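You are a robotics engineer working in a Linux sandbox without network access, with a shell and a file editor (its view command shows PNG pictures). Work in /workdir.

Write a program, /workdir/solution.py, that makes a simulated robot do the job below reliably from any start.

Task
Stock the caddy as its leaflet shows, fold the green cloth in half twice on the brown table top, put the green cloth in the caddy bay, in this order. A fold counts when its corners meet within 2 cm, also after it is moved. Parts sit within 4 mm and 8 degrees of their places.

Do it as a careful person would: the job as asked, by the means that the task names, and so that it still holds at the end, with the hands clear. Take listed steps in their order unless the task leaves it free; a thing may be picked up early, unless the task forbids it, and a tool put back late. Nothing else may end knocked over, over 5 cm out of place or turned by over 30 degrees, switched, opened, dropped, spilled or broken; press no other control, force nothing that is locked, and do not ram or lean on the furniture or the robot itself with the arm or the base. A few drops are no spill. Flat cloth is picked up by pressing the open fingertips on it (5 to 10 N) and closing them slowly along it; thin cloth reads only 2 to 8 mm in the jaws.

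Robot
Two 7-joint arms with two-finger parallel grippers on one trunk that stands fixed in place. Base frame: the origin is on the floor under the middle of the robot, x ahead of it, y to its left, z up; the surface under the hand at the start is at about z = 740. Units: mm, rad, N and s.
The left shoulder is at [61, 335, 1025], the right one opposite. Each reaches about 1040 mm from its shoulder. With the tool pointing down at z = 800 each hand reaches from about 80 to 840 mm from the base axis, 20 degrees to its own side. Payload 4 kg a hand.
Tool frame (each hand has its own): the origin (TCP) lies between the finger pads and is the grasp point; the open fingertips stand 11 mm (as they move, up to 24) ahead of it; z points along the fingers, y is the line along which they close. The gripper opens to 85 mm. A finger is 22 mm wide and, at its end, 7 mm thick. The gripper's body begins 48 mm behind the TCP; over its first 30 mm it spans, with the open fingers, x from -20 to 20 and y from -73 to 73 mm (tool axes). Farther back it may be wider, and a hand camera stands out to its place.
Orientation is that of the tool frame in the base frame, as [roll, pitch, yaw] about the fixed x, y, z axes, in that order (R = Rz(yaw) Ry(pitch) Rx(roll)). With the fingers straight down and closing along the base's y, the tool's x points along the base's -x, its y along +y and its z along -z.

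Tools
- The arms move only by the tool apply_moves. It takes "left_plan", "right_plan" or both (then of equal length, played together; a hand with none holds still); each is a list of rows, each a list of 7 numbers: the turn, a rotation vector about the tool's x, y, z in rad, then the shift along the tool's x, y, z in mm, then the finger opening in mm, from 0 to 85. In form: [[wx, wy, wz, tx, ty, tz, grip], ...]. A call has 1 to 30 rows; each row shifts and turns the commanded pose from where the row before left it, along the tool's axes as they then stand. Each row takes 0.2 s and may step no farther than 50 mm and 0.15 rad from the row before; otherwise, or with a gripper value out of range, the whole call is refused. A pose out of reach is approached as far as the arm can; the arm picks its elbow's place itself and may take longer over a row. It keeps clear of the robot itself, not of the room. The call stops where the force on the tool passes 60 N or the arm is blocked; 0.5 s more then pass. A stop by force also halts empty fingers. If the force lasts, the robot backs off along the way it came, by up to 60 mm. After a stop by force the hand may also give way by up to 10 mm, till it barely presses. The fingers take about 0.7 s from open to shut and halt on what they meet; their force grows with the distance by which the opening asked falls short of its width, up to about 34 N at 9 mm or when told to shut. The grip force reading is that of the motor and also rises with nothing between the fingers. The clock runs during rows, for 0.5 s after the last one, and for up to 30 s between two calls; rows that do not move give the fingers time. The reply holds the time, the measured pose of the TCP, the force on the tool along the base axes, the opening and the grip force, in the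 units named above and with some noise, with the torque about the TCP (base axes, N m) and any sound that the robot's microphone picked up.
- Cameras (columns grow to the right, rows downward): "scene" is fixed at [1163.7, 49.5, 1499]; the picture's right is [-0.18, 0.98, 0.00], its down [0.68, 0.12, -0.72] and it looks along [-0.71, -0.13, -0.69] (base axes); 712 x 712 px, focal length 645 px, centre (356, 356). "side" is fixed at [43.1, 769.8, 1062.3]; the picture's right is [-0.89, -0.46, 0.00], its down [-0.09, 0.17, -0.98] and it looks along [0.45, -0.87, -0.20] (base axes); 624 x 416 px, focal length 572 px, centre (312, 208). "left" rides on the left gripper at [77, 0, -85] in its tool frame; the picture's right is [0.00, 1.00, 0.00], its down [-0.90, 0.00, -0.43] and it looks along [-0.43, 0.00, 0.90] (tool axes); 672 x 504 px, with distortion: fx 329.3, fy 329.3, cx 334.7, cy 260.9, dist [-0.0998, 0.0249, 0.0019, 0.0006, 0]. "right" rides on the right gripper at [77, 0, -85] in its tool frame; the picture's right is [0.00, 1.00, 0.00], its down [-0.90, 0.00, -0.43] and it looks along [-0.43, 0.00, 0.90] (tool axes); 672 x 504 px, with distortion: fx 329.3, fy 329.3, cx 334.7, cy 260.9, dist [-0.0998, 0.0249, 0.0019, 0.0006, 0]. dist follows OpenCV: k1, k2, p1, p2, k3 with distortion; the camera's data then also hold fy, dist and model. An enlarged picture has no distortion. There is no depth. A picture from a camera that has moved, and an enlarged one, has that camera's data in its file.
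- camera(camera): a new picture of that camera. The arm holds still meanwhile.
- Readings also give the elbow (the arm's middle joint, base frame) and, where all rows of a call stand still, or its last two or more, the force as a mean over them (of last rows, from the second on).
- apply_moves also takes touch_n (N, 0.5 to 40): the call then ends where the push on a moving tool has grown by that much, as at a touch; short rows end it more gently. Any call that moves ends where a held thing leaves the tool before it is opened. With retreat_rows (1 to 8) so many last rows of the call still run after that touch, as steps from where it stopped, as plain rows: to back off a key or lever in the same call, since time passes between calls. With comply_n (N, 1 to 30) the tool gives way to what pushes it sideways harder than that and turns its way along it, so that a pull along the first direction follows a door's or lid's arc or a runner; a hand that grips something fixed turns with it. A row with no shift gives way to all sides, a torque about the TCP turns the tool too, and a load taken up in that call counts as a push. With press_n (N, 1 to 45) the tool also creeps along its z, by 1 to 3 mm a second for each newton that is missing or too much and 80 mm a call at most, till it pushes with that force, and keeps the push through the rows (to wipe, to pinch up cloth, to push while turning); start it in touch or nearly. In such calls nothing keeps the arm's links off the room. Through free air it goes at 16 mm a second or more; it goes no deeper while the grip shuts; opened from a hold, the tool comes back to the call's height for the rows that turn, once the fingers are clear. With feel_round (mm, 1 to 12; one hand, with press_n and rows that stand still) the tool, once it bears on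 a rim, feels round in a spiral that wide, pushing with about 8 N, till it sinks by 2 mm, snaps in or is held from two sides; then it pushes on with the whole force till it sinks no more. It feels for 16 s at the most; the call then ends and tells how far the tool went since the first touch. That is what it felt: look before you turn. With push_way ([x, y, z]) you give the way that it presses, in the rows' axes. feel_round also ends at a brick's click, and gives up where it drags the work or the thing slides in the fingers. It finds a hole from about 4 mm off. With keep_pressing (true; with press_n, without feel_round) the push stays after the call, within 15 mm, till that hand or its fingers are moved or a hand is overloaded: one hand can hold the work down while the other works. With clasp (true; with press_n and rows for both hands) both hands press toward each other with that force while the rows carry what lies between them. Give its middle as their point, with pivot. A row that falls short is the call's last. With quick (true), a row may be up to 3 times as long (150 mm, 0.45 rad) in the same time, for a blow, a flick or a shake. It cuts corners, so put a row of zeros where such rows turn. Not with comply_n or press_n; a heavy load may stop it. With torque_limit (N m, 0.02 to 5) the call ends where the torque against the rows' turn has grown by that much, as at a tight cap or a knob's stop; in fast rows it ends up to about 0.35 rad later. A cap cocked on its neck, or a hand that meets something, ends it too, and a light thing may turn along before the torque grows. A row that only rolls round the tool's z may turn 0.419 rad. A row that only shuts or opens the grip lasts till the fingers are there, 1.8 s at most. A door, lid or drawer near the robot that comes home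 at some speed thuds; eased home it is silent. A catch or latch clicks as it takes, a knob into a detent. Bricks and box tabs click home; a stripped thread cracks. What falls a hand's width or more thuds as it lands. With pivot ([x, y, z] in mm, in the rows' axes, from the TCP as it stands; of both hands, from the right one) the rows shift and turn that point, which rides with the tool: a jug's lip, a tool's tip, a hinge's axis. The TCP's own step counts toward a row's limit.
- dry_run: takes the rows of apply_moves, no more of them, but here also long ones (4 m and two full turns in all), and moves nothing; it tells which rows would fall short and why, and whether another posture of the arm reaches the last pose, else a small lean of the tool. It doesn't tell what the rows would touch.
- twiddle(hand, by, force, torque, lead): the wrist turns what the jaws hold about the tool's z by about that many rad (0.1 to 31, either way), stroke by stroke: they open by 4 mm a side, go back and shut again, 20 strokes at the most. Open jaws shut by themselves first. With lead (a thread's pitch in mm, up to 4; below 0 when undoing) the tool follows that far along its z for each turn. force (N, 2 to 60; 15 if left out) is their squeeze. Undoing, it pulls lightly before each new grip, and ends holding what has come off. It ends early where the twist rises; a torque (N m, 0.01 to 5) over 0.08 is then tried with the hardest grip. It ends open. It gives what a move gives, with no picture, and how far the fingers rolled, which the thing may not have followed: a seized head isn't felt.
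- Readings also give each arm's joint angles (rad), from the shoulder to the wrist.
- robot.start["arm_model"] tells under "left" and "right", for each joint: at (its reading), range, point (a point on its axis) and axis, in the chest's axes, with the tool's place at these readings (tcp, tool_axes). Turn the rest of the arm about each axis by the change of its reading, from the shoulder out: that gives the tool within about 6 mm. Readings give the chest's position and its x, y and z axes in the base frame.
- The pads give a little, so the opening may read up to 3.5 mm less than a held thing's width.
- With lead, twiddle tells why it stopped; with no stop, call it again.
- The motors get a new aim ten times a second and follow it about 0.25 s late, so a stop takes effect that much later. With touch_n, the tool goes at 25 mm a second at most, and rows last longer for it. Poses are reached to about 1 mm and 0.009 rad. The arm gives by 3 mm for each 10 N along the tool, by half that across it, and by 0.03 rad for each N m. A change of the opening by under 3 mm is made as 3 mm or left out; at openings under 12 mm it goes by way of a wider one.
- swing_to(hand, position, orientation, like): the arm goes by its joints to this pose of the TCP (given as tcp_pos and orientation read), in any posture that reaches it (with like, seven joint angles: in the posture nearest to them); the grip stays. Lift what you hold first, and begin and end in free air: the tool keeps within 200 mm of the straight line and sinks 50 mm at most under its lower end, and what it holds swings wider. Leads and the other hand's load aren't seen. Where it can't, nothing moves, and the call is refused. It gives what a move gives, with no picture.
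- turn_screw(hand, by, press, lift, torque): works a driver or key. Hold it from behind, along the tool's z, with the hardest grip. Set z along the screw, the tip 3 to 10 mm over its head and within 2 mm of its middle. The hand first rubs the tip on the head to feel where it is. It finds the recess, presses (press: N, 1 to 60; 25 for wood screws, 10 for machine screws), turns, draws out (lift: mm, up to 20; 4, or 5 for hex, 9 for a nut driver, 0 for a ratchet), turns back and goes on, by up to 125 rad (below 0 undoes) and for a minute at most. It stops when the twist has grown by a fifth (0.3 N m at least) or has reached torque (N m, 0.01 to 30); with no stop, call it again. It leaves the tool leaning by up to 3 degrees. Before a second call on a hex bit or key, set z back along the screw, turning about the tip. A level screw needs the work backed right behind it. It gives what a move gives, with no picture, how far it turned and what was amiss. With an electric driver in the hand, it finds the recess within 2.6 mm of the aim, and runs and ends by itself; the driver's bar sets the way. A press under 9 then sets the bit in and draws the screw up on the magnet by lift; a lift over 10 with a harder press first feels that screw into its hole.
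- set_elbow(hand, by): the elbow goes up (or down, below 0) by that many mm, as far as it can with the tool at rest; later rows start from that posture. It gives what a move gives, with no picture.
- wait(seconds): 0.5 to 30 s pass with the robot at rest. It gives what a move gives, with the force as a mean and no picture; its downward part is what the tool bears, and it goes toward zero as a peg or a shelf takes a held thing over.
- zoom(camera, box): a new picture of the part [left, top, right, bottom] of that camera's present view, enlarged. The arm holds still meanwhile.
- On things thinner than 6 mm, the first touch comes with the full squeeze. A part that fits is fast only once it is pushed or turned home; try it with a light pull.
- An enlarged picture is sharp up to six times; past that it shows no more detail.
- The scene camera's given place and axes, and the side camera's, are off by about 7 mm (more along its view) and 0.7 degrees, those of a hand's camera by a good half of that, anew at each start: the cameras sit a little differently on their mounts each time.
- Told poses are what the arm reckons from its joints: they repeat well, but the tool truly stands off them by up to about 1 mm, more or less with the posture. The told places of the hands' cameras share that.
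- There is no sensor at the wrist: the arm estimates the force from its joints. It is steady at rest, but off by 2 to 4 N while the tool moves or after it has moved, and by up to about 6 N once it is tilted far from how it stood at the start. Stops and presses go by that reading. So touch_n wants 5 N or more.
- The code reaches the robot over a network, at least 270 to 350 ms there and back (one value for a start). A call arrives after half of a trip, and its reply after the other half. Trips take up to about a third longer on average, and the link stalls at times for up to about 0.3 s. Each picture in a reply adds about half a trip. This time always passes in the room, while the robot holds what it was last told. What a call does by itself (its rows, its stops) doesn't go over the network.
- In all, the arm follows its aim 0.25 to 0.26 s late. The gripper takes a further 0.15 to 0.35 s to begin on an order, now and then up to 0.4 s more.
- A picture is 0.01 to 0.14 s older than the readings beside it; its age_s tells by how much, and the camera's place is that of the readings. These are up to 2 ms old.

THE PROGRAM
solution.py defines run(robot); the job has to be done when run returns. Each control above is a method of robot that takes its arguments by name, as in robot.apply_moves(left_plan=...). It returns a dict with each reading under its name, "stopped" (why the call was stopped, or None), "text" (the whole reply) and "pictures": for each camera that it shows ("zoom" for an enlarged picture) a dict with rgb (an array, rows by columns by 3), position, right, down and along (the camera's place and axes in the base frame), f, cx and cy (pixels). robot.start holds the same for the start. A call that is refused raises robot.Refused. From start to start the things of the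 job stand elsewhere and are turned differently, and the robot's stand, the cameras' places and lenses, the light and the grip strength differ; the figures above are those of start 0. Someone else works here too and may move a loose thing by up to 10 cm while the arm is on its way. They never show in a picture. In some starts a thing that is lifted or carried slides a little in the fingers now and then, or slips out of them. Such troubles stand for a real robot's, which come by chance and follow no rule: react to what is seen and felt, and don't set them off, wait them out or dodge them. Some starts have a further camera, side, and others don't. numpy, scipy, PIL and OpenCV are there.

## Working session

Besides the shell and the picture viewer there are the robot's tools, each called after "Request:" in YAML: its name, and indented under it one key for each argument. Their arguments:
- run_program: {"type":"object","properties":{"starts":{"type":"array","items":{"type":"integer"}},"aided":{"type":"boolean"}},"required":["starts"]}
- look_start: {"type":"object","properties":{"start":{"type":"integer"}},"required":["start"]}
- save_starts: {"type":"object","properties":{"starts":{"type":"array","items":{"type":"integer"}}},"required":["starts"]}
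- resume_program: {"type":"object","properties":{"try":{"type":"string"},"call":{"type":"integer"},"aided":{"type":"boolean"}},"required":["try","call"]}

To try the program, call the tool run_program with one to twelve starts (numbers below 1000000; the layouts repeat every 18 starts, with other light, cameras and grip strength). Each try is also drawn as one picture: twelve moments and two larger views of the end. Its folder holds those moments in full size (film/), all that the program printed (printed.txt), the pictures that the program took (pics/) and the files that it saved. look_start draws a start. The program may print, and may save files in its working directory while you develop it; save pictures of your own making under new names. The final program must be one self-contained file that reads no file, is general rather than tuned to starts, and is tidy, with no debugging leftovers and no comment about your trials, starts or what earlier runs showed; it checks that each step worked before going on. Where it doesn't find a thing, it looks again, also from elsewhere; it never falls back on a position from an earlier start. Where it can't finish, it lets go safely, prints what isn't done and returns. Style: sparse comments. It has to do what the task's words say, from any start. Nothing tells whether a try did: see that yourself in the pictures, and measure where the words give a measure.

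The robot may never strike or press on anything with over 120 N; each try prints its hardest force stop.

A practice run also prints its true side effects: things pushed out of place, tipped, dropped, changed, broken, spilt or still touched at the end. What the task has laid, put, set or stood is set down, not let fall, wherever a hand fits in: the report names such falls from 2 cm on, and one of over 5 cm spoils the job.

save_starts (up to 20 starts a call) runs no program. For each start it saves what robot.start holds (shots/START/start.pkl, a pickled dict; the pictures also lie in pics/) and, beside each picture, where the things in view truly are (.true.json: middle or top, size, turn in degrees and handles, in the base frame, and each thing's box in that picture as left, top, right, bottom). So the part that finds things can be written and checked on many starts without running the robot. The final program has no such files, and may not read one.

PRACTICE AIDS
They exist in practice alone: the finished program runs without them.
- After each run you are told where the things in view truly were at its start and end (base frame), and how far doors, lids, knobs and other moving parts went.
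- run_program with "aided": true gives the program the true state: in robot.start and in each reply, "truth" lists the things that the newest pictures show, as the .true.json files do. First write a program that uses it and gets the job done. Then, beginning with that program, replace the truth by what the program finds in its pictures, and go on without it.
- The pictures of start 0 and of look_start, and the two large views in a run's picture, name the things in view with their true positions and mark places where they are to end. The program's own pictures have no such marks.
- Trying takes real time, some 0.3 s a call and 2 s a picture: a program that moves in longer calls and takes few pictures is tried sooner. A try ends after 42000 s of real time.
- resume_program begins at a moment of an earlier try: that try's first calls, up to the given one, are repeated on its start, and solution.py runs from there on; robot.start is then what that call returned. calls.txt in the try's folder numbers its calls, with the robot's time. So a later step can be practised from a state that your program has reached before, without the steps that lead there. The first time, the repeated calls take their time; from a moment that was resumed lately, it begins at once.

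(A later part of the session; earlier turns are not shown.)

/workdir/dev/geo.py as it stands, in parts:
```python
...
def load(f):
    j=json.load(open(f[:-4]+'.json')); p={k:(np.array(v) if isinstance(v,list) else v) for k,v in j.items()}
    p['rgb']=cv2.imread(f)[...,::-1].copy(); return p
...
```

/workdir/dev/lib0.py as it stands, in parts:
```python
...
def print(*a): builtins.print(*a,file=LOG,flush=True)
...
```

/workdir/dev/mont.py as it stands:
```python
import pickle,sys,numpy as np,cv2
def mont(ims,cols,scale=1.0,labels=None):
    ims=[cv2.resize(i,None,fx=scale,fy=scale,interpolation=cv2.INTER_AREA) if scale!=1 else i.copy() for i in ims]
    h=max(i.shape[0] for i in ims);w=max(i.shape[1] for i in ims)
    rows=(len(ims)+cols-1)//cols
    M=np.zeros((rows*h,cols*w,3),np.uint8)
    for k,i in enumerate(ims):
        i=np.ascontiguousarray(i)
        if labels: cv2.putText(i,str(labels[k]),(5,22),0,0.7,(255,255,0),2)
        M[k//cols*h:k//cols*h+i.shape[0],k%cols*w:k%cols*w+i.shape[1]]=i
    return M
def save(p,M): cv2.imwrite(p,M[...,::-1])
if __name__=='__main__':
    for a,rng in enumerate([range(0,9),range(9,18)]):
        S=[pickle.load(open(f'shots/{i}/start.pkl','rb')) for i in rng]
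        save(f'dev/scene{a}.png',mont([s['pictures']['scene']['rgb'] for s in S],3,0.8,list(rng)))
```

View /workdir/dev/a.png

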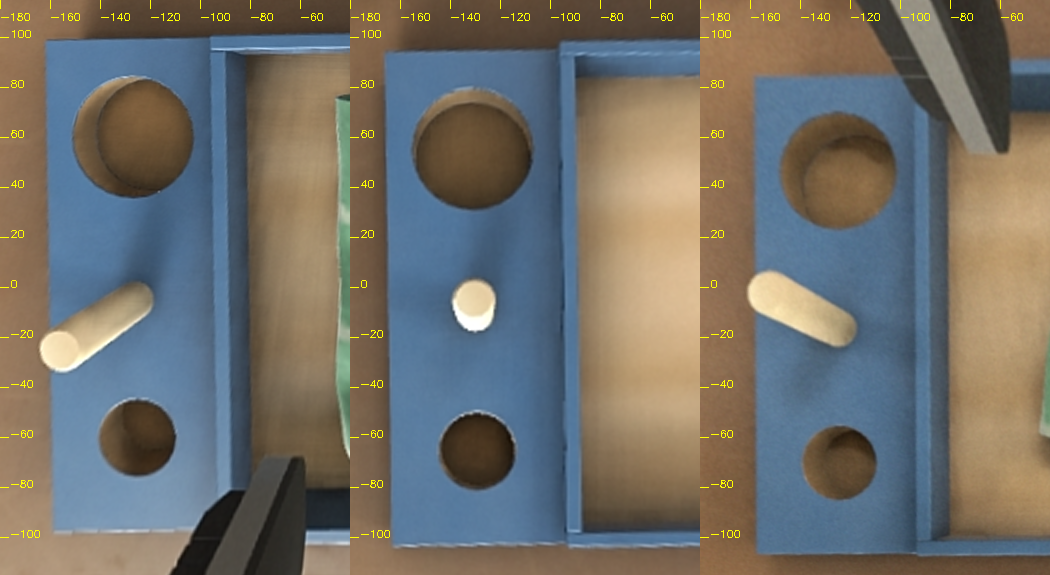

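```bash
cd /workdir; ls; ls dev runs; cat dev/lib0.py
```

```text
__pycache__
dev
pics
runs
shots
solution.py
start0
dev:
a.png
b.png
e1.py
e2.py
e3.py
e4.py
e5.py
e6.py
e7.py
geo.py
kin.py
left.png
lg.py
lib0.py
libx.py
mont.py
pm.py
pm2.py
right.png
scene0.png
scene1.png
tab.py

runs:
002_start16
003_start6
004_start10
004_start12
004_start6
005_start6
006_start10
006_start12
006_start6
007_start0
007_start10
007_start12
007_start6
007_start7
007_start8
008_start0
008_start10
008_start12
008_start6
008_start7
008_start8
009_start0
009_start10
009_start11
009_start12
009_start13
009_start16
009_start17
009_start2
009_start3
009_start4
009_start6
009_start8
010_start0
010_start10
010_start11
010_start12
010_start13
010_start17
010_start2
010_start3
010_start4
010_start6
010_start8
010_start9
import numpy as np, pickle, cv2, time
from scipy.spatial.transform import Rotation as Rot
np.set_printoptions(precision=1,suppress=True,linewidth=200)
import builtins
LOG=open('log.txt','w')
def print(*a): builtins.print(*a,file=LOG,flush=True)
R0=np.diag([-1.,1,-1])
def ori(yaw,tilt=(0,0)):
    return Rot.from_rotvec([tilt[0],tilt[1],0]).as_matrix()@Rot.from_rotvec([0,0,yaw]).as_matrix()@R0
def split(R,near):
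    z=R[:,2]; ax=np.cross([0,0,-1.],z); s=np.linalg.norm(ax)
    t=ax/s*np.arctan2(s,-z[2]) if s>1e-9 else np.zeros(3)
    M=Rot.from_rotvec(-t).as_matrix()@R@R0
    y=np.arctan2(M[1,0],M[0,0]); y+=2*np.pi*round((near-y)/2/np.pi)
    return y,t[:2]
class Bot:
    def __init__(s,robot):
        s.robot=robot; s.r=robot.start; s.yaw={'left':0,'right':0}; s.grip={h:85. for h in s.yaw}; s.n=0
        s.take(robot.start)
        for h in s.yaw:
            w=s.r[h+'_grip_width']; s.grip[h]=0 if w<9 else min(85,w)
    def take(s,r):
        if 'left_tcp_pos' in r:
            s.r=r
            for h in s.yaw: s.yaw[h]=split(s.R(h),s.yaw[h])[0]
        if 'truth' in r: s.truth={t['name']:t for t in r['truth']}
        return r
    def p(s,h): return np.array(s.r[h+'_tcp_pos'])
    def R(s,h): return Rot.from_euler('xyz',s.r[h+'_orientation']).as_matrix()
    def state(s,h):
        y,t=split(s.R(h),s.yaw[h]); return np.r_[s.p(h),y,t,s.grip[h]]
    def go(s,step=40,turn=0.13,hold=0,**kw):
        paths={h:kw.pop(h) for h in ('left','right') if h in kw}
        S={}
        for h,w in paths.items():
            if isinstance(w,dict): w=[w]
            cur=s.state(h); L=[cur]
            for d in w:
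                c=L[-1].copy()
                if 'p' in d: c[:3]=d['p']
                if 'd' in d: c[:3]+=d['d']
                if 'z' in d: c[2]=d['z']
                if 'yaw' in d: c[3]=d['yaw']
                if 'tilt' in d: c[4:6]=d['tilt']
                if 'g' in d: c[6]=d['g']
                L.append(c)
            S[h]=L
        m=len(next(iter(S.values())))
        D={h:[S[h][0]] for h in S}
        for i in range(1,m):
            n=max(max(1,int(np.ceil(np.linalg.norm(L[i][:3]-L[i-1][:3])/step)),int(np.ceil((abs(L[i][3]-L[i-1][3])+np.linalg.norm(L[i][4:6]-L[i-1][4:6]))/turn))) for L in S.values())
            for h,L in S.items():
                for k in range(1,n+1):
                    c=L[i-1]+(L[i]-L[i-1])*k/n; c[6]=L[i][6]; D[h].append(c)
        rows={}
        for h,L in D.items():
            L+= [L[-1]]*hold
            rows[h]=[]
            for a,b in zip(L,L[1:]):
                Ra,Rb=ori(a[3],a[4:6]),ori(b[3],b[4:6])
                rows[h].append([*map(float,Rot.from_matrix(Ra.T@Rb).as_rotvec()),*map(float,Ra.T@(b[:3]-a[:3])),float(b[6])])
        N=len(next(iter(rows.values())))
        for i in range(0,N,30):
            if kw.get('dry'):
                r=s.robot.dry_run(**{h+'_plan':rows[h][i:i+30] for h in rows}); print('DRY',r['text']); return r
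            r=s.robot.apply_moves(**{h+'_plan':rows[h][i:i+30] for h in rows},**kw)
            for h in rows: s.yaw[h]=D[h][min(i+30,N)][3]; s.grip[h]=D[h][min(i+30,N)][6]
            s.take(r)
            if r['stopped']: print('STOP',r['stopped']); break
        for h in rows:
            e=s.p(h)-D[h][-1][:3]
            if np.linalg.norm(e)>9: print('  off',h,e, r['text'] if np.linalg.norm(e)>12 and not r['stopped'] else '')
        return r
    def raw(s,**kw):
        r=s.take(s.robot.apply_moves(**kw))
        for h in s.yaw:
            if h+'_plan' in kw: s.grip[h]=kw[h+'_plan'][-1][6]
        if r['stopped']: print('STOP',r['stopped'])
        return r
    def show(s,tag='',hands=('left','right')):
        for h in hands: print(tag,h,'t',s.r['time_s'],s.p(h),'F',s.r[h+'_contact_force'],'w',s.r[h+'_grip_width'],s.r[h+'_finger_force'])
    def cam(s,c):
        r=s.take(s.robot.camera(camera=c)); return r['pictures'][c]
    def zoomat(s,c,P,half):
        pic=s.robot.start['pictures'].get(c) or s.cam(c); d=np.array(P)-pic['position']; z=d@pic['along']
        u=pic['cx']+pic['f']*(d@pic['right'])/z; v=pic['cy']+pic['f']*(d@pic['down'])/z; k=half*pic['f']/z
        H,W=pic['rgb'].shape[:2]
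        s.take(s.robot.zoom(camera=c,box=[int(max(0,u-k)),int(max(0,v-k)),int(min(W,u+k)),int(min(H,v+k))]))
    def corners(s):
        return np.array(s.truth['green cloth']['own_corners'])

def fk(m,q):
    R=np.eye(3);t=np.zeros(3);P=[];A=[]
    for p,a,q0,qi in zip(np.array(m['point']),np.array(m['axis']),m['at'],q):
        a=a/np.linalg.norm(a)
        P.append(R@p+t);A.append(R@a)
        Ri=cv2.Rodrigues(a*(qi-q0))[0]
        t=R@(p-Ri@p)+t;R=R@Ri
    return R@m['tcp']+t,R@np.array(m['tool_axes']).T,np.array(P),np.array(A)
def posture(b,h,p,R):
    m=b.robot.start['arm_model'][h]; p=np.array(p)-b.r['chest position']
    s=-np.sign(m['axis'][0][2]); w=p-R[:,2]*310-m['point'][0]; al=np.arctan2(w[1],w[0])
    q=np.array([-s*al,0.7,0,1.4,0,1.0,0])
    for it in range(60):
        t,Rt,P,A=fk(m,q)
        e=np.r_[(p-t)/300,Rot.from_matrix(R@Rt.T).as_rotvec()]
        J=np.r_[np.cross(A,t-P).T/300,A.T]; J[:,2]=0
        d=J.T@np.linalg.solve(J@J.T+1e-3*np.eye(6),e); q+=d*min(1,0.4/max(1e-9,np.abs(d).max()))
        if np.abs(e).max()<1e-3: break
    q[6]=(q[6]+np.pi)%(2*np.pi)-np.pi
    return q,np.abs(e).max()
def swing(b,h,p,yaw,tilt=(0,0)):
    R=ori(yaw,tilt); q,e=posture(b,h,p,R)
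    b.yaw[h]=yaw
    r=b.take(b.robot.swing_to(hand=h,position=[float(x) for x in p],orientation=[float(x) for x in Rot.from_matrix(R).as_euler('xyz')],like=[float(x) for x in q]))
    print('swing',h,r['time_s'],q.round(2).tolist(),r[h+'_joint angles'],r['stopped'])
def qs(b):
    for h in ('left','right'): print('    q',h,b.r[h+'_joint angles'],b.r[h+'_elbow'])

def ahead(g): return float(np.interp(g,[0,15,30,40,50,55,71,85],[24,23.9,23.3,22.1,20.6,19.8,15.8,11]))
def project(pic,P):
    d=np.asarray(P,float)-pic['position']; z=d@pic['along']; x=d@pic['right']/z; y=d@pic['down']/z
    if 'dist' in pic:
        k1,k2,p1,p2,k3=pic['dist']; r=np.minimum(x*x+y*y,4); f=1+r*(k1+r*k2)
        x,y=x*f+2*p1*x*y+p2*(r+2*x*x),y*f+p1*(r+2*y*y)+2*p2*x*y
    return np.stack([pic['cx']+pic['f']*x,pic['cy']+pic['f']*y],-1)
def plan_view(pic,c,half,z):
    g=np.arange(-half,half+1.); X,Y=np.meshgrid(c[0]+g,c[1]+g)
    uv=project(pic,np.stack([X,Y,X*0+z],-1)).astype(np.float32)
    return cv2.remap(pic['rgb'],uv[...,0]-.5,uv[...,1]-.5,cv2.INTER_LINEAR)
def green_pts(pic,c,half=200,z=745):
    im=plan_view(pic,c,half,z).astype(int)
    m=((im[...,1]-im[...,0]>8)&(im[...,1]>=im[...,2]-5)).astype(np.uint8)
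    m=cv2.morphologyEx(m,cv2.MORPH_CLOSE,np.ones((15,15))); m=cv2.morphologyEx(m,cv2.MORPH_OPEN,np.ones((5,5)))
    n,l,st,_=cv2.connectedComponentsWithStats(m); k=1+np.argmax(st[1:,4])
    yy,xx=np.nonzero(l==k); return np.c_[xx-half+c[0],yy-half+c[1]]
def roll(b,h,yaw):
    d=yaw-b.yaw[h]; n=int(abs(d)/0.4)+1; b.yaw[h]=yaw
    b.raw(**{h+'_plan':[[0,0,-d/n,0,0,0,b.grip[h]]]*n})
```

```bash
cd /workdir; cat dev/libx.py; cat dev/e7.py; cat dev/geo.py; cat dev/lg.py; cat dev/pm2.py
```

```text
LAY={0: [440, 133, 1047], 1: [513, 178, 1006], 2: [452, 84, 1089], 3: [518, 167, 1016], 4: [451, 91, 1085], 5: [507, 197, 997], 6: [376, 18, 991], 7: [498, 218, 982], 8: [450, 91, 1073], 9: [456, 56, 983], 10: [453, 77, 1071], 11: [376, -6, 1084], 12: [534, 100, 1018], 13: [375, 29, 1032], 14: [512, 181, 1012], 15: [432, 159, 1090], 16: [453, 82, 1039], 17: [376, 10, 1022]}
def layout(robot):
    p=np.array(robot.start['left_tcp_pos']); return min(LAY,key=lambda k:np.linalg.norm(p-LAY[k]))
X,Y,Zv=np.eye(3)
xy=lambda p,z: np.array([p[0],p[1],z])
def gaps(b,tag):
    C=b.corners(); t=b.truth['green cloth']
    print(tag,C.astype(int).tolist(),np.array([np.linalg.norm(C[i]-C[j]) for i,j in [(0,1),(3,2),(0,3),(1,2),(0,2),(1,3)]]).round().astype(int),t['top_z'],t['lies_open'],'t',b.r['time_s'],'wall',round(time.time()-T0))
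def pinch(b,hands,g0,F=7,way=None,comp=1,step=6):
    b.raw(**{h+'_plan':[[0,0,0,0,0,0,g0]]*3 for h in hands},press_n=F)
    G=list(np.linspace(g0,12,int((g0-12)/step)+2))+[0]
    plans={}
    for h in hands:
        s=0 if way is None else float(b.R(h)[:,1]@way)
        plans[h+'_plan']=[[0,0,0,0,s*(a-c)/2,comp*(ahead(a)-ahead(c))-0.01,float(c)] for a,c in zip(G,G[1:])]+[[0]*7]*3
    b.raw(**plans,press_n=F); b.show('pinch',hands)
def lay(end,d,L,z0,tilt,drag=0):
    t=tilt*np.array([-d[1],d[0]]); e=xy(end,z0)
    return [dict(p=e-d*(L+drag+20)+[0,0,L+18]),dict(p=e-d*(L+drag-10)+[0,0,L-8]),dict(p=e-d*(L+0.45*drag-40)+[0,0,L-45]),dict(p=e-d*(0.45*L+0.1*drag)+[0,0,0.38*L],tilt=t/2),dict(p=e+[0,0,3],tilt=t)]
def tipw(tip,tilt=(0,0),g=0,**k):
    return dict(p=np.array(tip)-ori(0,tilt)[:,2]*ahead(g),tilt=tilt,**k)
def lean(d,a): return a*np.array([-d[1],d[0]])
def fold1(b,dy=0):
    g0=45
    C=b.corners(); edge=b.truth['brown table top']['top'][0]-340
    Mr,Ml=(C[0]+C[1])/2,(C[3]+C[2])/2
    u=(Ml-Mr)/np.linalg.norm(Ml-Mr); a=np.arctan2(u[1],u[0])-np.pi/2
    P={'left':Ml-35*u,'right':Mr+35*u}
    roll(b,'left',1.5*np.pi); roll(b,'right',0.5*np.pi if b.r['right_joint angles'][6]<0 else -1.5*np.pi)
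    swing(b,'left',xy(P['left'],1000),a+1.5*np.pi); swing(b,'right',xy(P['right']-[0,80,0],1000),a+.5*np.pi)
    b.go(**{h:[dict(p=xy(P[h],830),g=g0),dict(z=766)] for h in P})
    pinch(b,list(P),g0)
    Z=764
    b.go(**{h:dict(p=xy(P[h],Z+160)) for h in P},step=25)
    M=(Ml+Mr)/2; M2=np.array([edge+125,M[1]+dy,0]); w=np.linalg.norm(P['left']-P['right'])/2
    b.go(**{h:[dict(d,yaw=b.yaw[h]-a) for d in lay(M2-70*X+s*w*Y,-X,130,Z,0.25,80)] for h,s in (('left',1),('right',-1))},step=20)
    b.go(**{h:dict(g=25) for h in P})
    b.go(**{h:[dict(d=-12*X+[0,0,35]),dict(d=[0,0,100],tilt=(0,0))] for h in P},step=35)
    gaps(b,'fold1')
T0=time.time()
def edge_grasp(b,h,c,w,inset,yaw,z=742,over=15):
    # w: outward direction of the edge to be grasped, c: rough pile middle
    n=np.array([w[1],-w[0],0]); g=inset+over
    b.go(**{h:dict(p=xy(c+40*w,910),tilt=(0,0),g=g,yaw=yaw)})
    pic=b.cam(h)
    Q=green_pts(pic,c,z=z+5); su=Q@w[:2]; sn=Q@n[:2]; mid=np.median(sn); e=np.percentile(su[abs(sn-mid)<15],99.5)
    L=e-np.percentile(su,0.5)-inset; print('len',L+inset,'wid',np.ptp(sn))
    G=w*(e-inset+g/2)+n*mid
    b.go(**{h:[dict(p=xy(G,z+60)),dict(p=xy(G,z+8+ahead(g)),tilt=lean(w,0.04))]})
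    pinch(b,[h],g,7,-w); gaps(b,'regrasp')
    return L
def to_bay(b,w,L,bay,d,brush=1,endtilt=0.15):
    p=xy(b.p('right'),0); yaw=b.yaw['right']+(np.arctan2(d[1],d[0])-np.arctan2(w[1],w[0])+np.pi)%(2*np.pi)-np.pi
    k=0.6 if w[1]>0.5 else 0.3
    b.go(right=[tipw(xy(p-0.4*k*L*w,745+0.6*L)),tipw(xy(p-k*L*w,775+L))],step=25); gaps(b,'lifted')
    t=0.5 if d[0]<0 else 0.15
    S=lambda s,z,t,**k: tipw(xy(bay+d*s,z),lean(d,t),**k)
    e=L-95
    b.go(right=[tipw(xy(p-k*L*w-[0,40,0],835+L)),S(-100,835+L,t,yaw=yaw)],step=30,turn=0.1)
    b.zoomat('scene',b.p('right')-[0,0,100],150)
    if brush: W=[S(-170,800+L,t),S(-170,752+L,t),S(-60,773+.78*L,t),S(e-60,835,(t+endtilt)/2),S(e-20,785,endtilt),S(e,757,endtilt)]
    else: W=[S(-95,790+L,t),S(-95,752+L,t),S(-75,730+L,t),S(-45,700+L,t),S(e-50,800,endtilt),S(e,757,endtilt)]
    b.go(right=W,step=20); gaps(b,'laid')
    b.go(right=dict(g=25))
    b.go(right=[dict(d=[0,0,35]+8*d),dict(p=xy(bay,930),tilt=(0,0))],step=35)
    gaps(b,'bay')
# kind, opening/inset, off, end tilt, carry
VAR={0:('lift',70,0,0.2,'crease'),4:('lift',70,0,0.6,'crease'),6:('lift',60,0,0.6,'crease'),17:('lift',70,0,0.4,'crease'),
     2:('lift',70,0,0.2,'open'),3:('lift',70,0,0.6,'open'),9:('lift',60,0,0.4,'open'),12:('lift',70,0,0.4,'open'),
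     8:('conv',40,60,0.6,'crease'),10:('conv',45,76,0.6,'crease'),11:('conv',45,68,0.8,'crease'),13:('conv',40,76,0.8,'crease')}
def run(robot):
    b=Bot(robot); kind,g,off,rt,carry=VAR[layout(robot)]; print('VAR',kind,g,off,rt,carry)
    bay=xy(b.truth['caddy bay']['top'],0); cad=xy(b.truth['blue caddy']['centre'],0); Z=764
    fold1(b)
    C=b.corners(); u=C[2]+C[3]-C[0]-C[1]; u[2]=0; u/=np.linalg.norm(u); n=np.array([u[1],-u[0],0]); M=xy(C.mean(0),0); a=np.arctan2(u[1],u[0])-np.pi/2
    if abs(a)<0.03: u,n,a=Y,X,0; M[0]=C[:,0].max()-1
    if kind=='conv':
        inset=g; g=inset+20; L=182-inset; G=M-off*n-L*u
        b.go(right=dict(p=[450,-330,980],yaw=np.pi),left=dict(p=xy(G-g/2*u,900),g=g,yaw=a+np.pi))
        b.go(left=tipw(xy(G-g/2*u,746),lean(u,-0.04),g))
        pinch(b,['left'],g,7,u); gaps(b,'pinched')
        W=[(-.9,.2*L,-.05),(-.55,.6*L,0),(-.15,.86*L,0),(.15,.86*L,rt*.4),(.6,.55*L,rt*.8),(.92,.2*L,rt),(1,8+10*rt,rt)]
        b.go(left=[tipw(xy(G+(1+s)*L*u,743+z),lean(u,t)) for s,z,t in W],step=20); gaps(b,'down')
        b.cam('left')
        b.go(left=dict(g=20))
        b.go(left=[dict(d=35*u+[0,0,25*rt]),dict(d=10*u+[0,0,100])],step=15)
        w=-u; c=M-76*n+91*u
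    else:
        M=M-74*n; L=182-g/2
        b.go(right=dict(p=[450,-330,980],yaw=np.pi),left=dict(p=xy(M,900),g=g,yaw=a+np.pi))
        b.go(left=tipw(xy(M,746),(0,0),g))
        pinch(b,['left'],g,7); gaps(b,'pinched')
        S=lambda s,z,t: tipw(xy(M+s*u,z),lean(u,t))
        b.go(left=[S(0,760+L,0),S(-110,775+L,0)],step=25); gaps(b,'top')
        e=L-60
        b.go(left=[S(-130,765+L,0),S(-100,735+L,0),S(-50,700+L,rt*.3),S(e-75,800,rt*.7),S(e,748+6*rt,rt)],step=20); gaps(b,'down')
        b.cam('left')
        b.go(left=dict(g=20))
        b.go(left=[dict(d=(10+25*rt)*u+[0,0,35]),dict(d=10*u+[0,0,100])],step=20)
        w=u if carry=='crease' else -u; c=M+31*u
    gaps(b,'fold2')
    b.go(left=dict(p=[400,520,1000],tilt=(0,0)))
    d=(cad-bay)/np.linalg.norm(cad-bay); inset=35 if carry=='crease' else 45
    L=edge_grasp(b,'right',c,w,inset,np.pi+a)
    to_bay(b,w,L,bay,d)
    L=edge_grasp(b,'right',bay,d,inset,b.yaw['right'],748,10)
    to_bay(b,d,L,bay,d)
    b.cam('right')
import json,cv2,numpy as np,sys,glob
sys.path.insert(0,'dev')
def load(f):
    j=json.load(open(f[:-4]+'.json')); p={k:(np.array(v) if isinstance(v,list) else v) for k,v in j.items()}
    p['rgb']=cv2.imread(f)[...,::-1].copy(); return p
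def project(pic,P):
    d=np.asarray(P,float)-pic['position']; z=d@pic['along']; x=d@pic['right']/z; y=d@pic['down']/z
    if 'dist' in pic:
        k1,k2,p1,p2,k3=pic['dist']; r=np.minimum(x*x+y*y,4); f=1+r*(k1+r*k2)
        x,y=x*f+2*p1*x*y+p2*(r+2*x*x),y*f+p1*(r+2*y*y)+2*p2*x*y
    return np.stack([pic['cx']+pic['f']*x,pic['cy']+pic['f']*y],-1)
import sys,glob,re,ast,numpy as np
# compact log view: corner 0 absolute, the others relative to it when close; max gap
tags=sys.argv[2].split(',') if len(sys.argv)>2 else None
for r in sorted(glob.glob(f'runs/{sys.argv[1]}*'),key=lambda s:int(s.split('start')[1])):
    if len(sys.argv)>3 and r.split('start')[1] not in sys.argv[3].split(','): continue
    L=open(r+'/log.txt').read().splitlines()
    print('==',r.split('start')[1],*[l[4:] for l in L if l.startswith('VAR')],'w:',*[l.split(' w ')[1].split()[0] for l in L if l.startswith('pinch ')])
    for l in L:
        m=re.match(r'(\w+) (\[\[.*\]\]) \[(.*?)\] (\S+) (\S+)',l)
        if m and (not tags or m[1] in tags):
            C=np.array(ast.literal_eval(m[2])); G=list(map(int,m[3].split()))
            if m[1]=='fold1': print('  fold1',*(C[1]-C[0])[:2],'/',*(C[2]-C[3])[:2]); continue
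            z=C[:,2].min(); C[:,2]-=z; C[:,:2]-=np.median(C[:,:2],0).astype(int)
            print('  ',m[1],' '.join(','.join(map(str,c if c[2]>6 else c[:2])) for c in C),'| max',max(G))
        elif l.startswith(('STOP','  off','ERR')): print('  ',l[:70])
import sys,glob,os
sys.path.insert(0,os.path.dirname(__file__))
from mont import *
# pm2.py runprefix scale idx,idx,... [starts]: one row per run
idx=[int(x) for x in sys.argv[3].split(',')]
runs=sorted(glob.glob(f'runs/{sys.argv[1]}*'))
if len(sys.argv)>4: runs=[r for r in runs if r.split('start')[1] in sys.argv[4].split(',')]
I=[];L=[]
for run in runs:
    F=[f for f in sorted(glob.glob(run+'/pics/*.png')) if '/000_' not in f]
    for i in idx:
        if -len(F)<=i<len(F):
            im=cv2.imread(F[i])[...,::-1]; im=cv2.resize(im,None,fx=504/im.shape[0],fy=504/im.shape[0],interpolation=cv2.INTER_AREA)[:,:672]
            if im.shape[1]>560: k=(im.shape[1]-560)//2; im=im[:,k:k+560]
            I.append(im); L.append(run.split('start')[1]+':'+os.path.basename(F[i])[:5])
        else: I.append(np.zeros((10,10,3),np.uint8)); L.append('')
save('dev/a.png',mont(I,len(idx),float(sys.argv[2]),L))
```

View /workdir/start0/pics/000_scene.png

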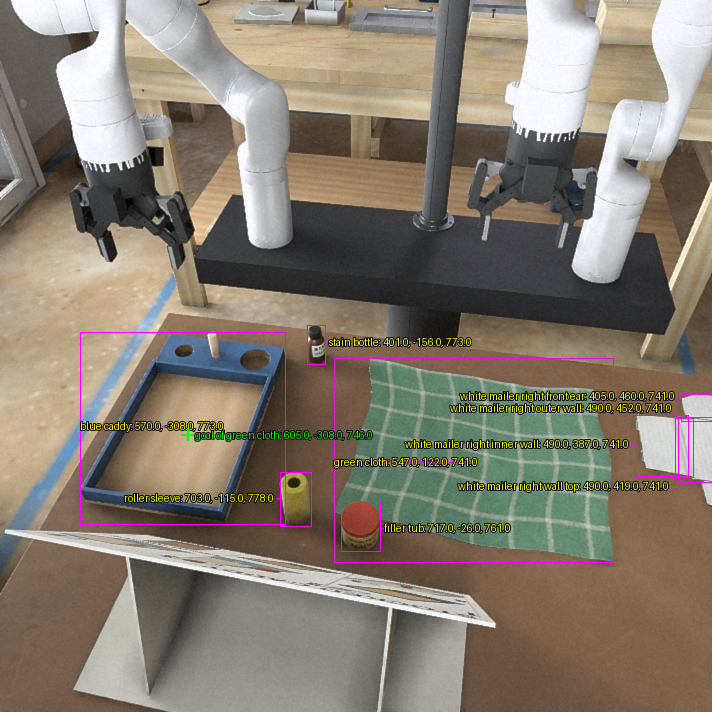

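```bash
cd /workdir; ls shots/0 shots/0/pics; python3 -c "
import json
for t in json.load(open('shots/0/pics/000_right.true.json')) if isinstance(json.load(open('shots/0/pics/000_right.true.json')),list) else json.load(open('shots/0/pics/000_right.true.json')).items():
    s=json.dumps(t)
    if 'mailer' not in s[:40]: print(s[:700])
"; cat dev/tab.py; cat dev/mont.py; cat dev/pm.py
```

```text
shots/0:
pics
start.pkl

shots/0/pics:
000_left.json
000_left.png
000_left.true.json
000_right.json
000_right.png
000_right.true.json
000_scene.json
000_scene.png
000_scene.true.json
000_side.json
000_side.png
000_side.true.json
["time_s", 0.0]
["things", [{"name": "blue caddy", "centre": [570.0, -308.0, 773.0], "size": [200.0, 325.0, 67.0], "yaw": -90.0, "tilt": 0, "foot_top_z": [740.0, 807.0], "box": [262, 59, 493, 356]}, {"name": "filler tub", "centre": [717.0, -26.0, 761.0], "size": [49.0, 49.0, 42.0], "yaw": 116.0, "tilt": 0, "foot_top_z": [740.0, 782.0], "box": [552, 312, 608, 361]}, {"name": "roller sleeve", "centre": [703.0, -115.0, 778.0], "size": [35.0, 33.0, 76.0], "yaw": -26.0, "tilt": 0, "foot_top_z": [740.0, 816.0], "box": [498, 308, 556, 370]}, {"name": "stain bottle", "centre": [401.0, -156.0, 773.0], "size": [29.0, 29.0, 66.0], "yaw": 150.0, "tilt": 0, "foot_top_z": [740.0, 806.0], "box": [518, 31, 594, 79]}, {"nam
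import json,glob,pickle,numpy as np
for i in range(18):
    T={}
    for f in sorted(glob.glob(f'shots/{i}/pics/*.true.json')):
        for t in json.load(open(f))['things']: T[t['name']]=t
    s=pickle.load(open(f'shots/{i}/start.pkl','rb'))
    print(i,list(s['pictures']),s['left_tcp_pos'],s['right_tcp_pos'],s['chest position'],s['left_orientation'],s['right_orientation'])
    for n in ['blue caddy','filler tub','roller sleeve','stain bottle']:
        t=T.get(n); print('    ',n,t and (t['centre'],t['size'],t['yaw']),end='')
    print()
    t=T['green cloth'];c=np.array(t['own_corners']);print('    cloth',t['own_corners'],np.linalg.norm(c-np.roll(c,1,0),axis=1).round())
    print('    ',T['brown table top']['top'],T['brown table top']['yaw'],T['caddy bay']['top'],[ (n,T[n].get('centre')) for n in T if 'mailer' not in n and n not in ['blue caddy','filler tub','roller sleeve','stain bottle','green cloth','brown table top','caddy bay']])
import pickle,sys,numpy as np,cv2
def mont(ims,cols,scale=1.0,labels=None):
    ims=[cv2.resize(i,None,fx=scale,fy=scale,interpolation=cv2.INTER_AREA) if scale!=1 else i.copy() for i in ims]
    h=max(i.shape[0] for i in ims);w=max(i.shape[1] for i in ims)
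    rows=(len(ims)+cols-1)//cols
    M=np.zeros((rows*h,cols*w,3),np.uint8)
    for k,i in enumerate(ims):
        i=np.ascontiguousarray(i)
        if labels: cv2.putText(i,str(labels[k]),(5,22),0,0.7,(255,255,0),2)
        M[k//cols*h:k//cols*h+i.shape[0],k%cols*w:k%cols*w+i.shape[1]]=i
    return M
def save(p,M): cv2.imwrite(p,M[...,::-1])
if __name__=='__main__':
    for a,rng in enumerate([range(0,9),range(9,18)]):
        S=[pickle.load(open(f'shots/{i}/start.pkl','rb')) for i in rng]
        save(f'dev/scene{a}.png',mont([s['pictures']['scene']['rgb'] for s in S],3,0.8,list(rng)))
import sys,glob,os
sys.path.insert(0,os.path.dirname(__file__))
from mont import *
# pm.py run cols scale [pattern or indices]
run=sorted(glob.glob(f'runs/{sys.argv[1]}*'))[-1]
cols=int(sys.argv[2]); sc=float(sys.argv[3])
F=[f for f in sorted(glob.glob(run+'/pics/*.png')) if '/000_' not in f]
if len(sys.argv)>4:
    sel=sys.argv[4]
    if ':' in sel: a,b=sel.split(':'); F=F[int(a) if a else None:int(b) if b else None]
    else: F=[f for f in F if any(s in os.path.basename(f) for s in sel.split(','))]
print(run,len(F))
save('dev/a.png',mont([cv2.imread(f)[...,::-1] for f in F],cols,sc,[os.path.basename(f)[:-4] for f in F]))
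```

View /workdir/start0/pics/000_right.png

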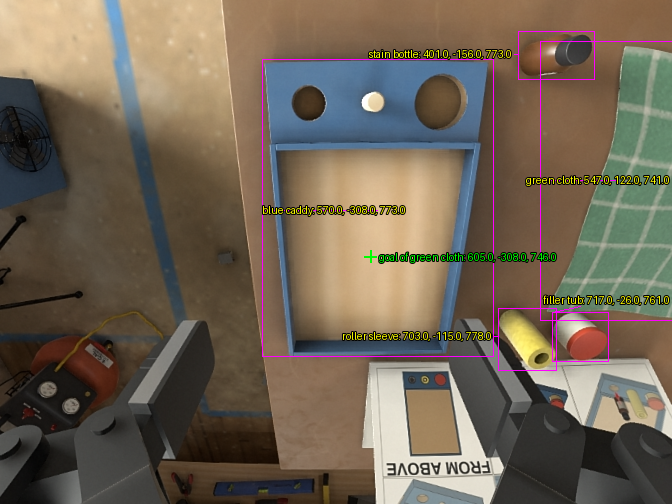

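```bash
cd /workdir; ls runs/002_start16/pics/*.png; python3 dev/pm.py 002_start16 3 0.7; python3 - <<'E'
import json,glob,pickle,numpy as np
for i in range(18):
    T={}
    for f in sorted(glob.glob(f'shots/{i}/pics/*.true.json')):
        for t in json.load(open(f))['things']: T[t['name']]=t
    s=pickle.load(open(f'shots/{i}/start.pkl','rb'))
    g=lambda n,k='centre': tuple(int(x) for x in T[n][k][:2]) if n in T else None
    lf=[n for n in T if 'leaf' in n]
    print(i,'edge',int(T['brown table top']['top'][0]-340),'cad',g('blue caddy'),int(T['blue caddy']['yaw']),'tub',g('filler tub'),'slv',g('roller sleeve'),'bot',g('stain bottle'),'cl',g('green cloth'),'lf',[(g(n),T[n]['yaw']) for n in lf],'R',[int(x) for x in s['right_tcp_pos']],[int(x) for x in s['chest position']])
E
```

```text
runs/002_start16/pics/000_left.png
runs/002_start16/pics/000_right.png
runs/002_start16/pics/000_scene.png
runs/002_start16/pics/000_side.png
runs/002_start16/pics/001_zoom.png
runs/002_start16/pics/002_zoom.png
runs/002_start16/pics/003_zoom.png
runs/002_start16/pics/004_zoom.png
runs/002_start16/pics/005_zoom.png
runs/002_start16/pics/006_zoom.png
runs/002_start16/pics/011_right.png
runs/002_start16 7
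0 edge 340 cad (570, -308) -90 tub (717, -26) slv (703, -115) bot (401, -156) cl (547, 122) lf [] R [520, -349, 1010] [0, 0, 1024]
1 edge 440 cad (617, -214) -86 tub (536, -36) slv (692, -16) bot (608, -17) cl (673, 227) lf [] R [435, -146, 1084] [0, 0, 1024]
2 edge 340 cad (559, -338) 87 tub (486, -115) slv (725, -141) bot (561, -146) cl (531, 128) lf [] R [506, -384, 1058] [0, 0, 1025]
3 edge 390 cad (586, -272) 98 tub (480, -79) slv (788, -63) bot (580, -102) cl (553, 152) lf [] R [576, -394, 998] [0, 0, 1024]
4 edge 340 cad (513, -364) -91 tub (706, -125) slv (653, -205) bot (496, -170) cl (586, 98) lf [] R [453, -433, 1060] [0, 0, 1024]
5 edge 390 cad (610, -221) -94 tub (632, -48) slv (514, -35) bot (711, -20) cl (572, 241) lf [((905, 70), -91.0)] R [485, -245, 1073] [0, 0, 1024]
6 edge 340 cad (521, -358) -84 tub (379, -185) slv (668, -193) bot (540, -196) cl (527, 93) lf [] R [500, -379, 989] [0, 0, 1024]
7 edge 340 cad (538, -224) -89 tub (614, -35) slv (734, -25) bot (514, -86) cl (544, 197) lf [((873, 107), -91.0)] R [496, -221, 1035] [0, 0, 1024]
8 edge 340 cad (556, -333) -90 tub (455, -171) slv (569, -161) bot (690, -115) cl (534, 130) lf [] R [508, -367, 1019] [0, 0, 1024]
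9 edge 390 cad (604, -321) -92 tub (782, -122) slv (479, -118) bot (594, -117) cl (594, 123) lf [] R [441, -317, 1054] [0, 0, 1024]
10 edge 340 cad (553, -318) -89 tub (372, -129) slv (582, -113) bot (433, -138) cl (544, 156) lf [] R [464, -283, 1057] [0, 0, 1024]
11 edge 340 cad (550, -361) -89 tub (467, -205) slv (606, -198) bot (400, -214) cl (550, 95) lf [] R [541, -418, 1010] [0, 0, 1024]
12 edge 340 cad (587, -319) -94 tub (425, -130) slv (685, -116) bot (605, -159) cl (539, 150) lf [((903, -122), -94.0)] R [536, -324, 1001] [0, 0, 1024]
13 edge 390 cad (600, -366) -93 tub (566, -213) slv (642, -174) bot (476, -199) cl (586, 109) lf [] R [508, -367, 996] [0, 0, 1024]
14 edge 440 cad (668, -265) -90 tub (498, -110) slv (829, -106) bot (622, -122) cl (609, 202) lf [] R [481, -315, 999] [0, 0, 1024]
15 edge 340 cad (571, -253) 90 tub (468, -81) slv (541, -69) bot (703, -9) cl (593, 180) lf [] R [458, -291, 1031] [0, 0, 1024]
16 edge 390 cad (568, -298) -94 tub (510, -130) slv (750, -70) bot (730, -134) cl (586, 166) lf [] R [438, -320, 1063] [0, 0, 1024]
17 edge 340 cad (545, -367) -89 tub (631, -197) slv (479, -162) bot (405, -229) cl (557, 68) lf [] R [477, -417, 1036] [0, 0, 1025]
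```

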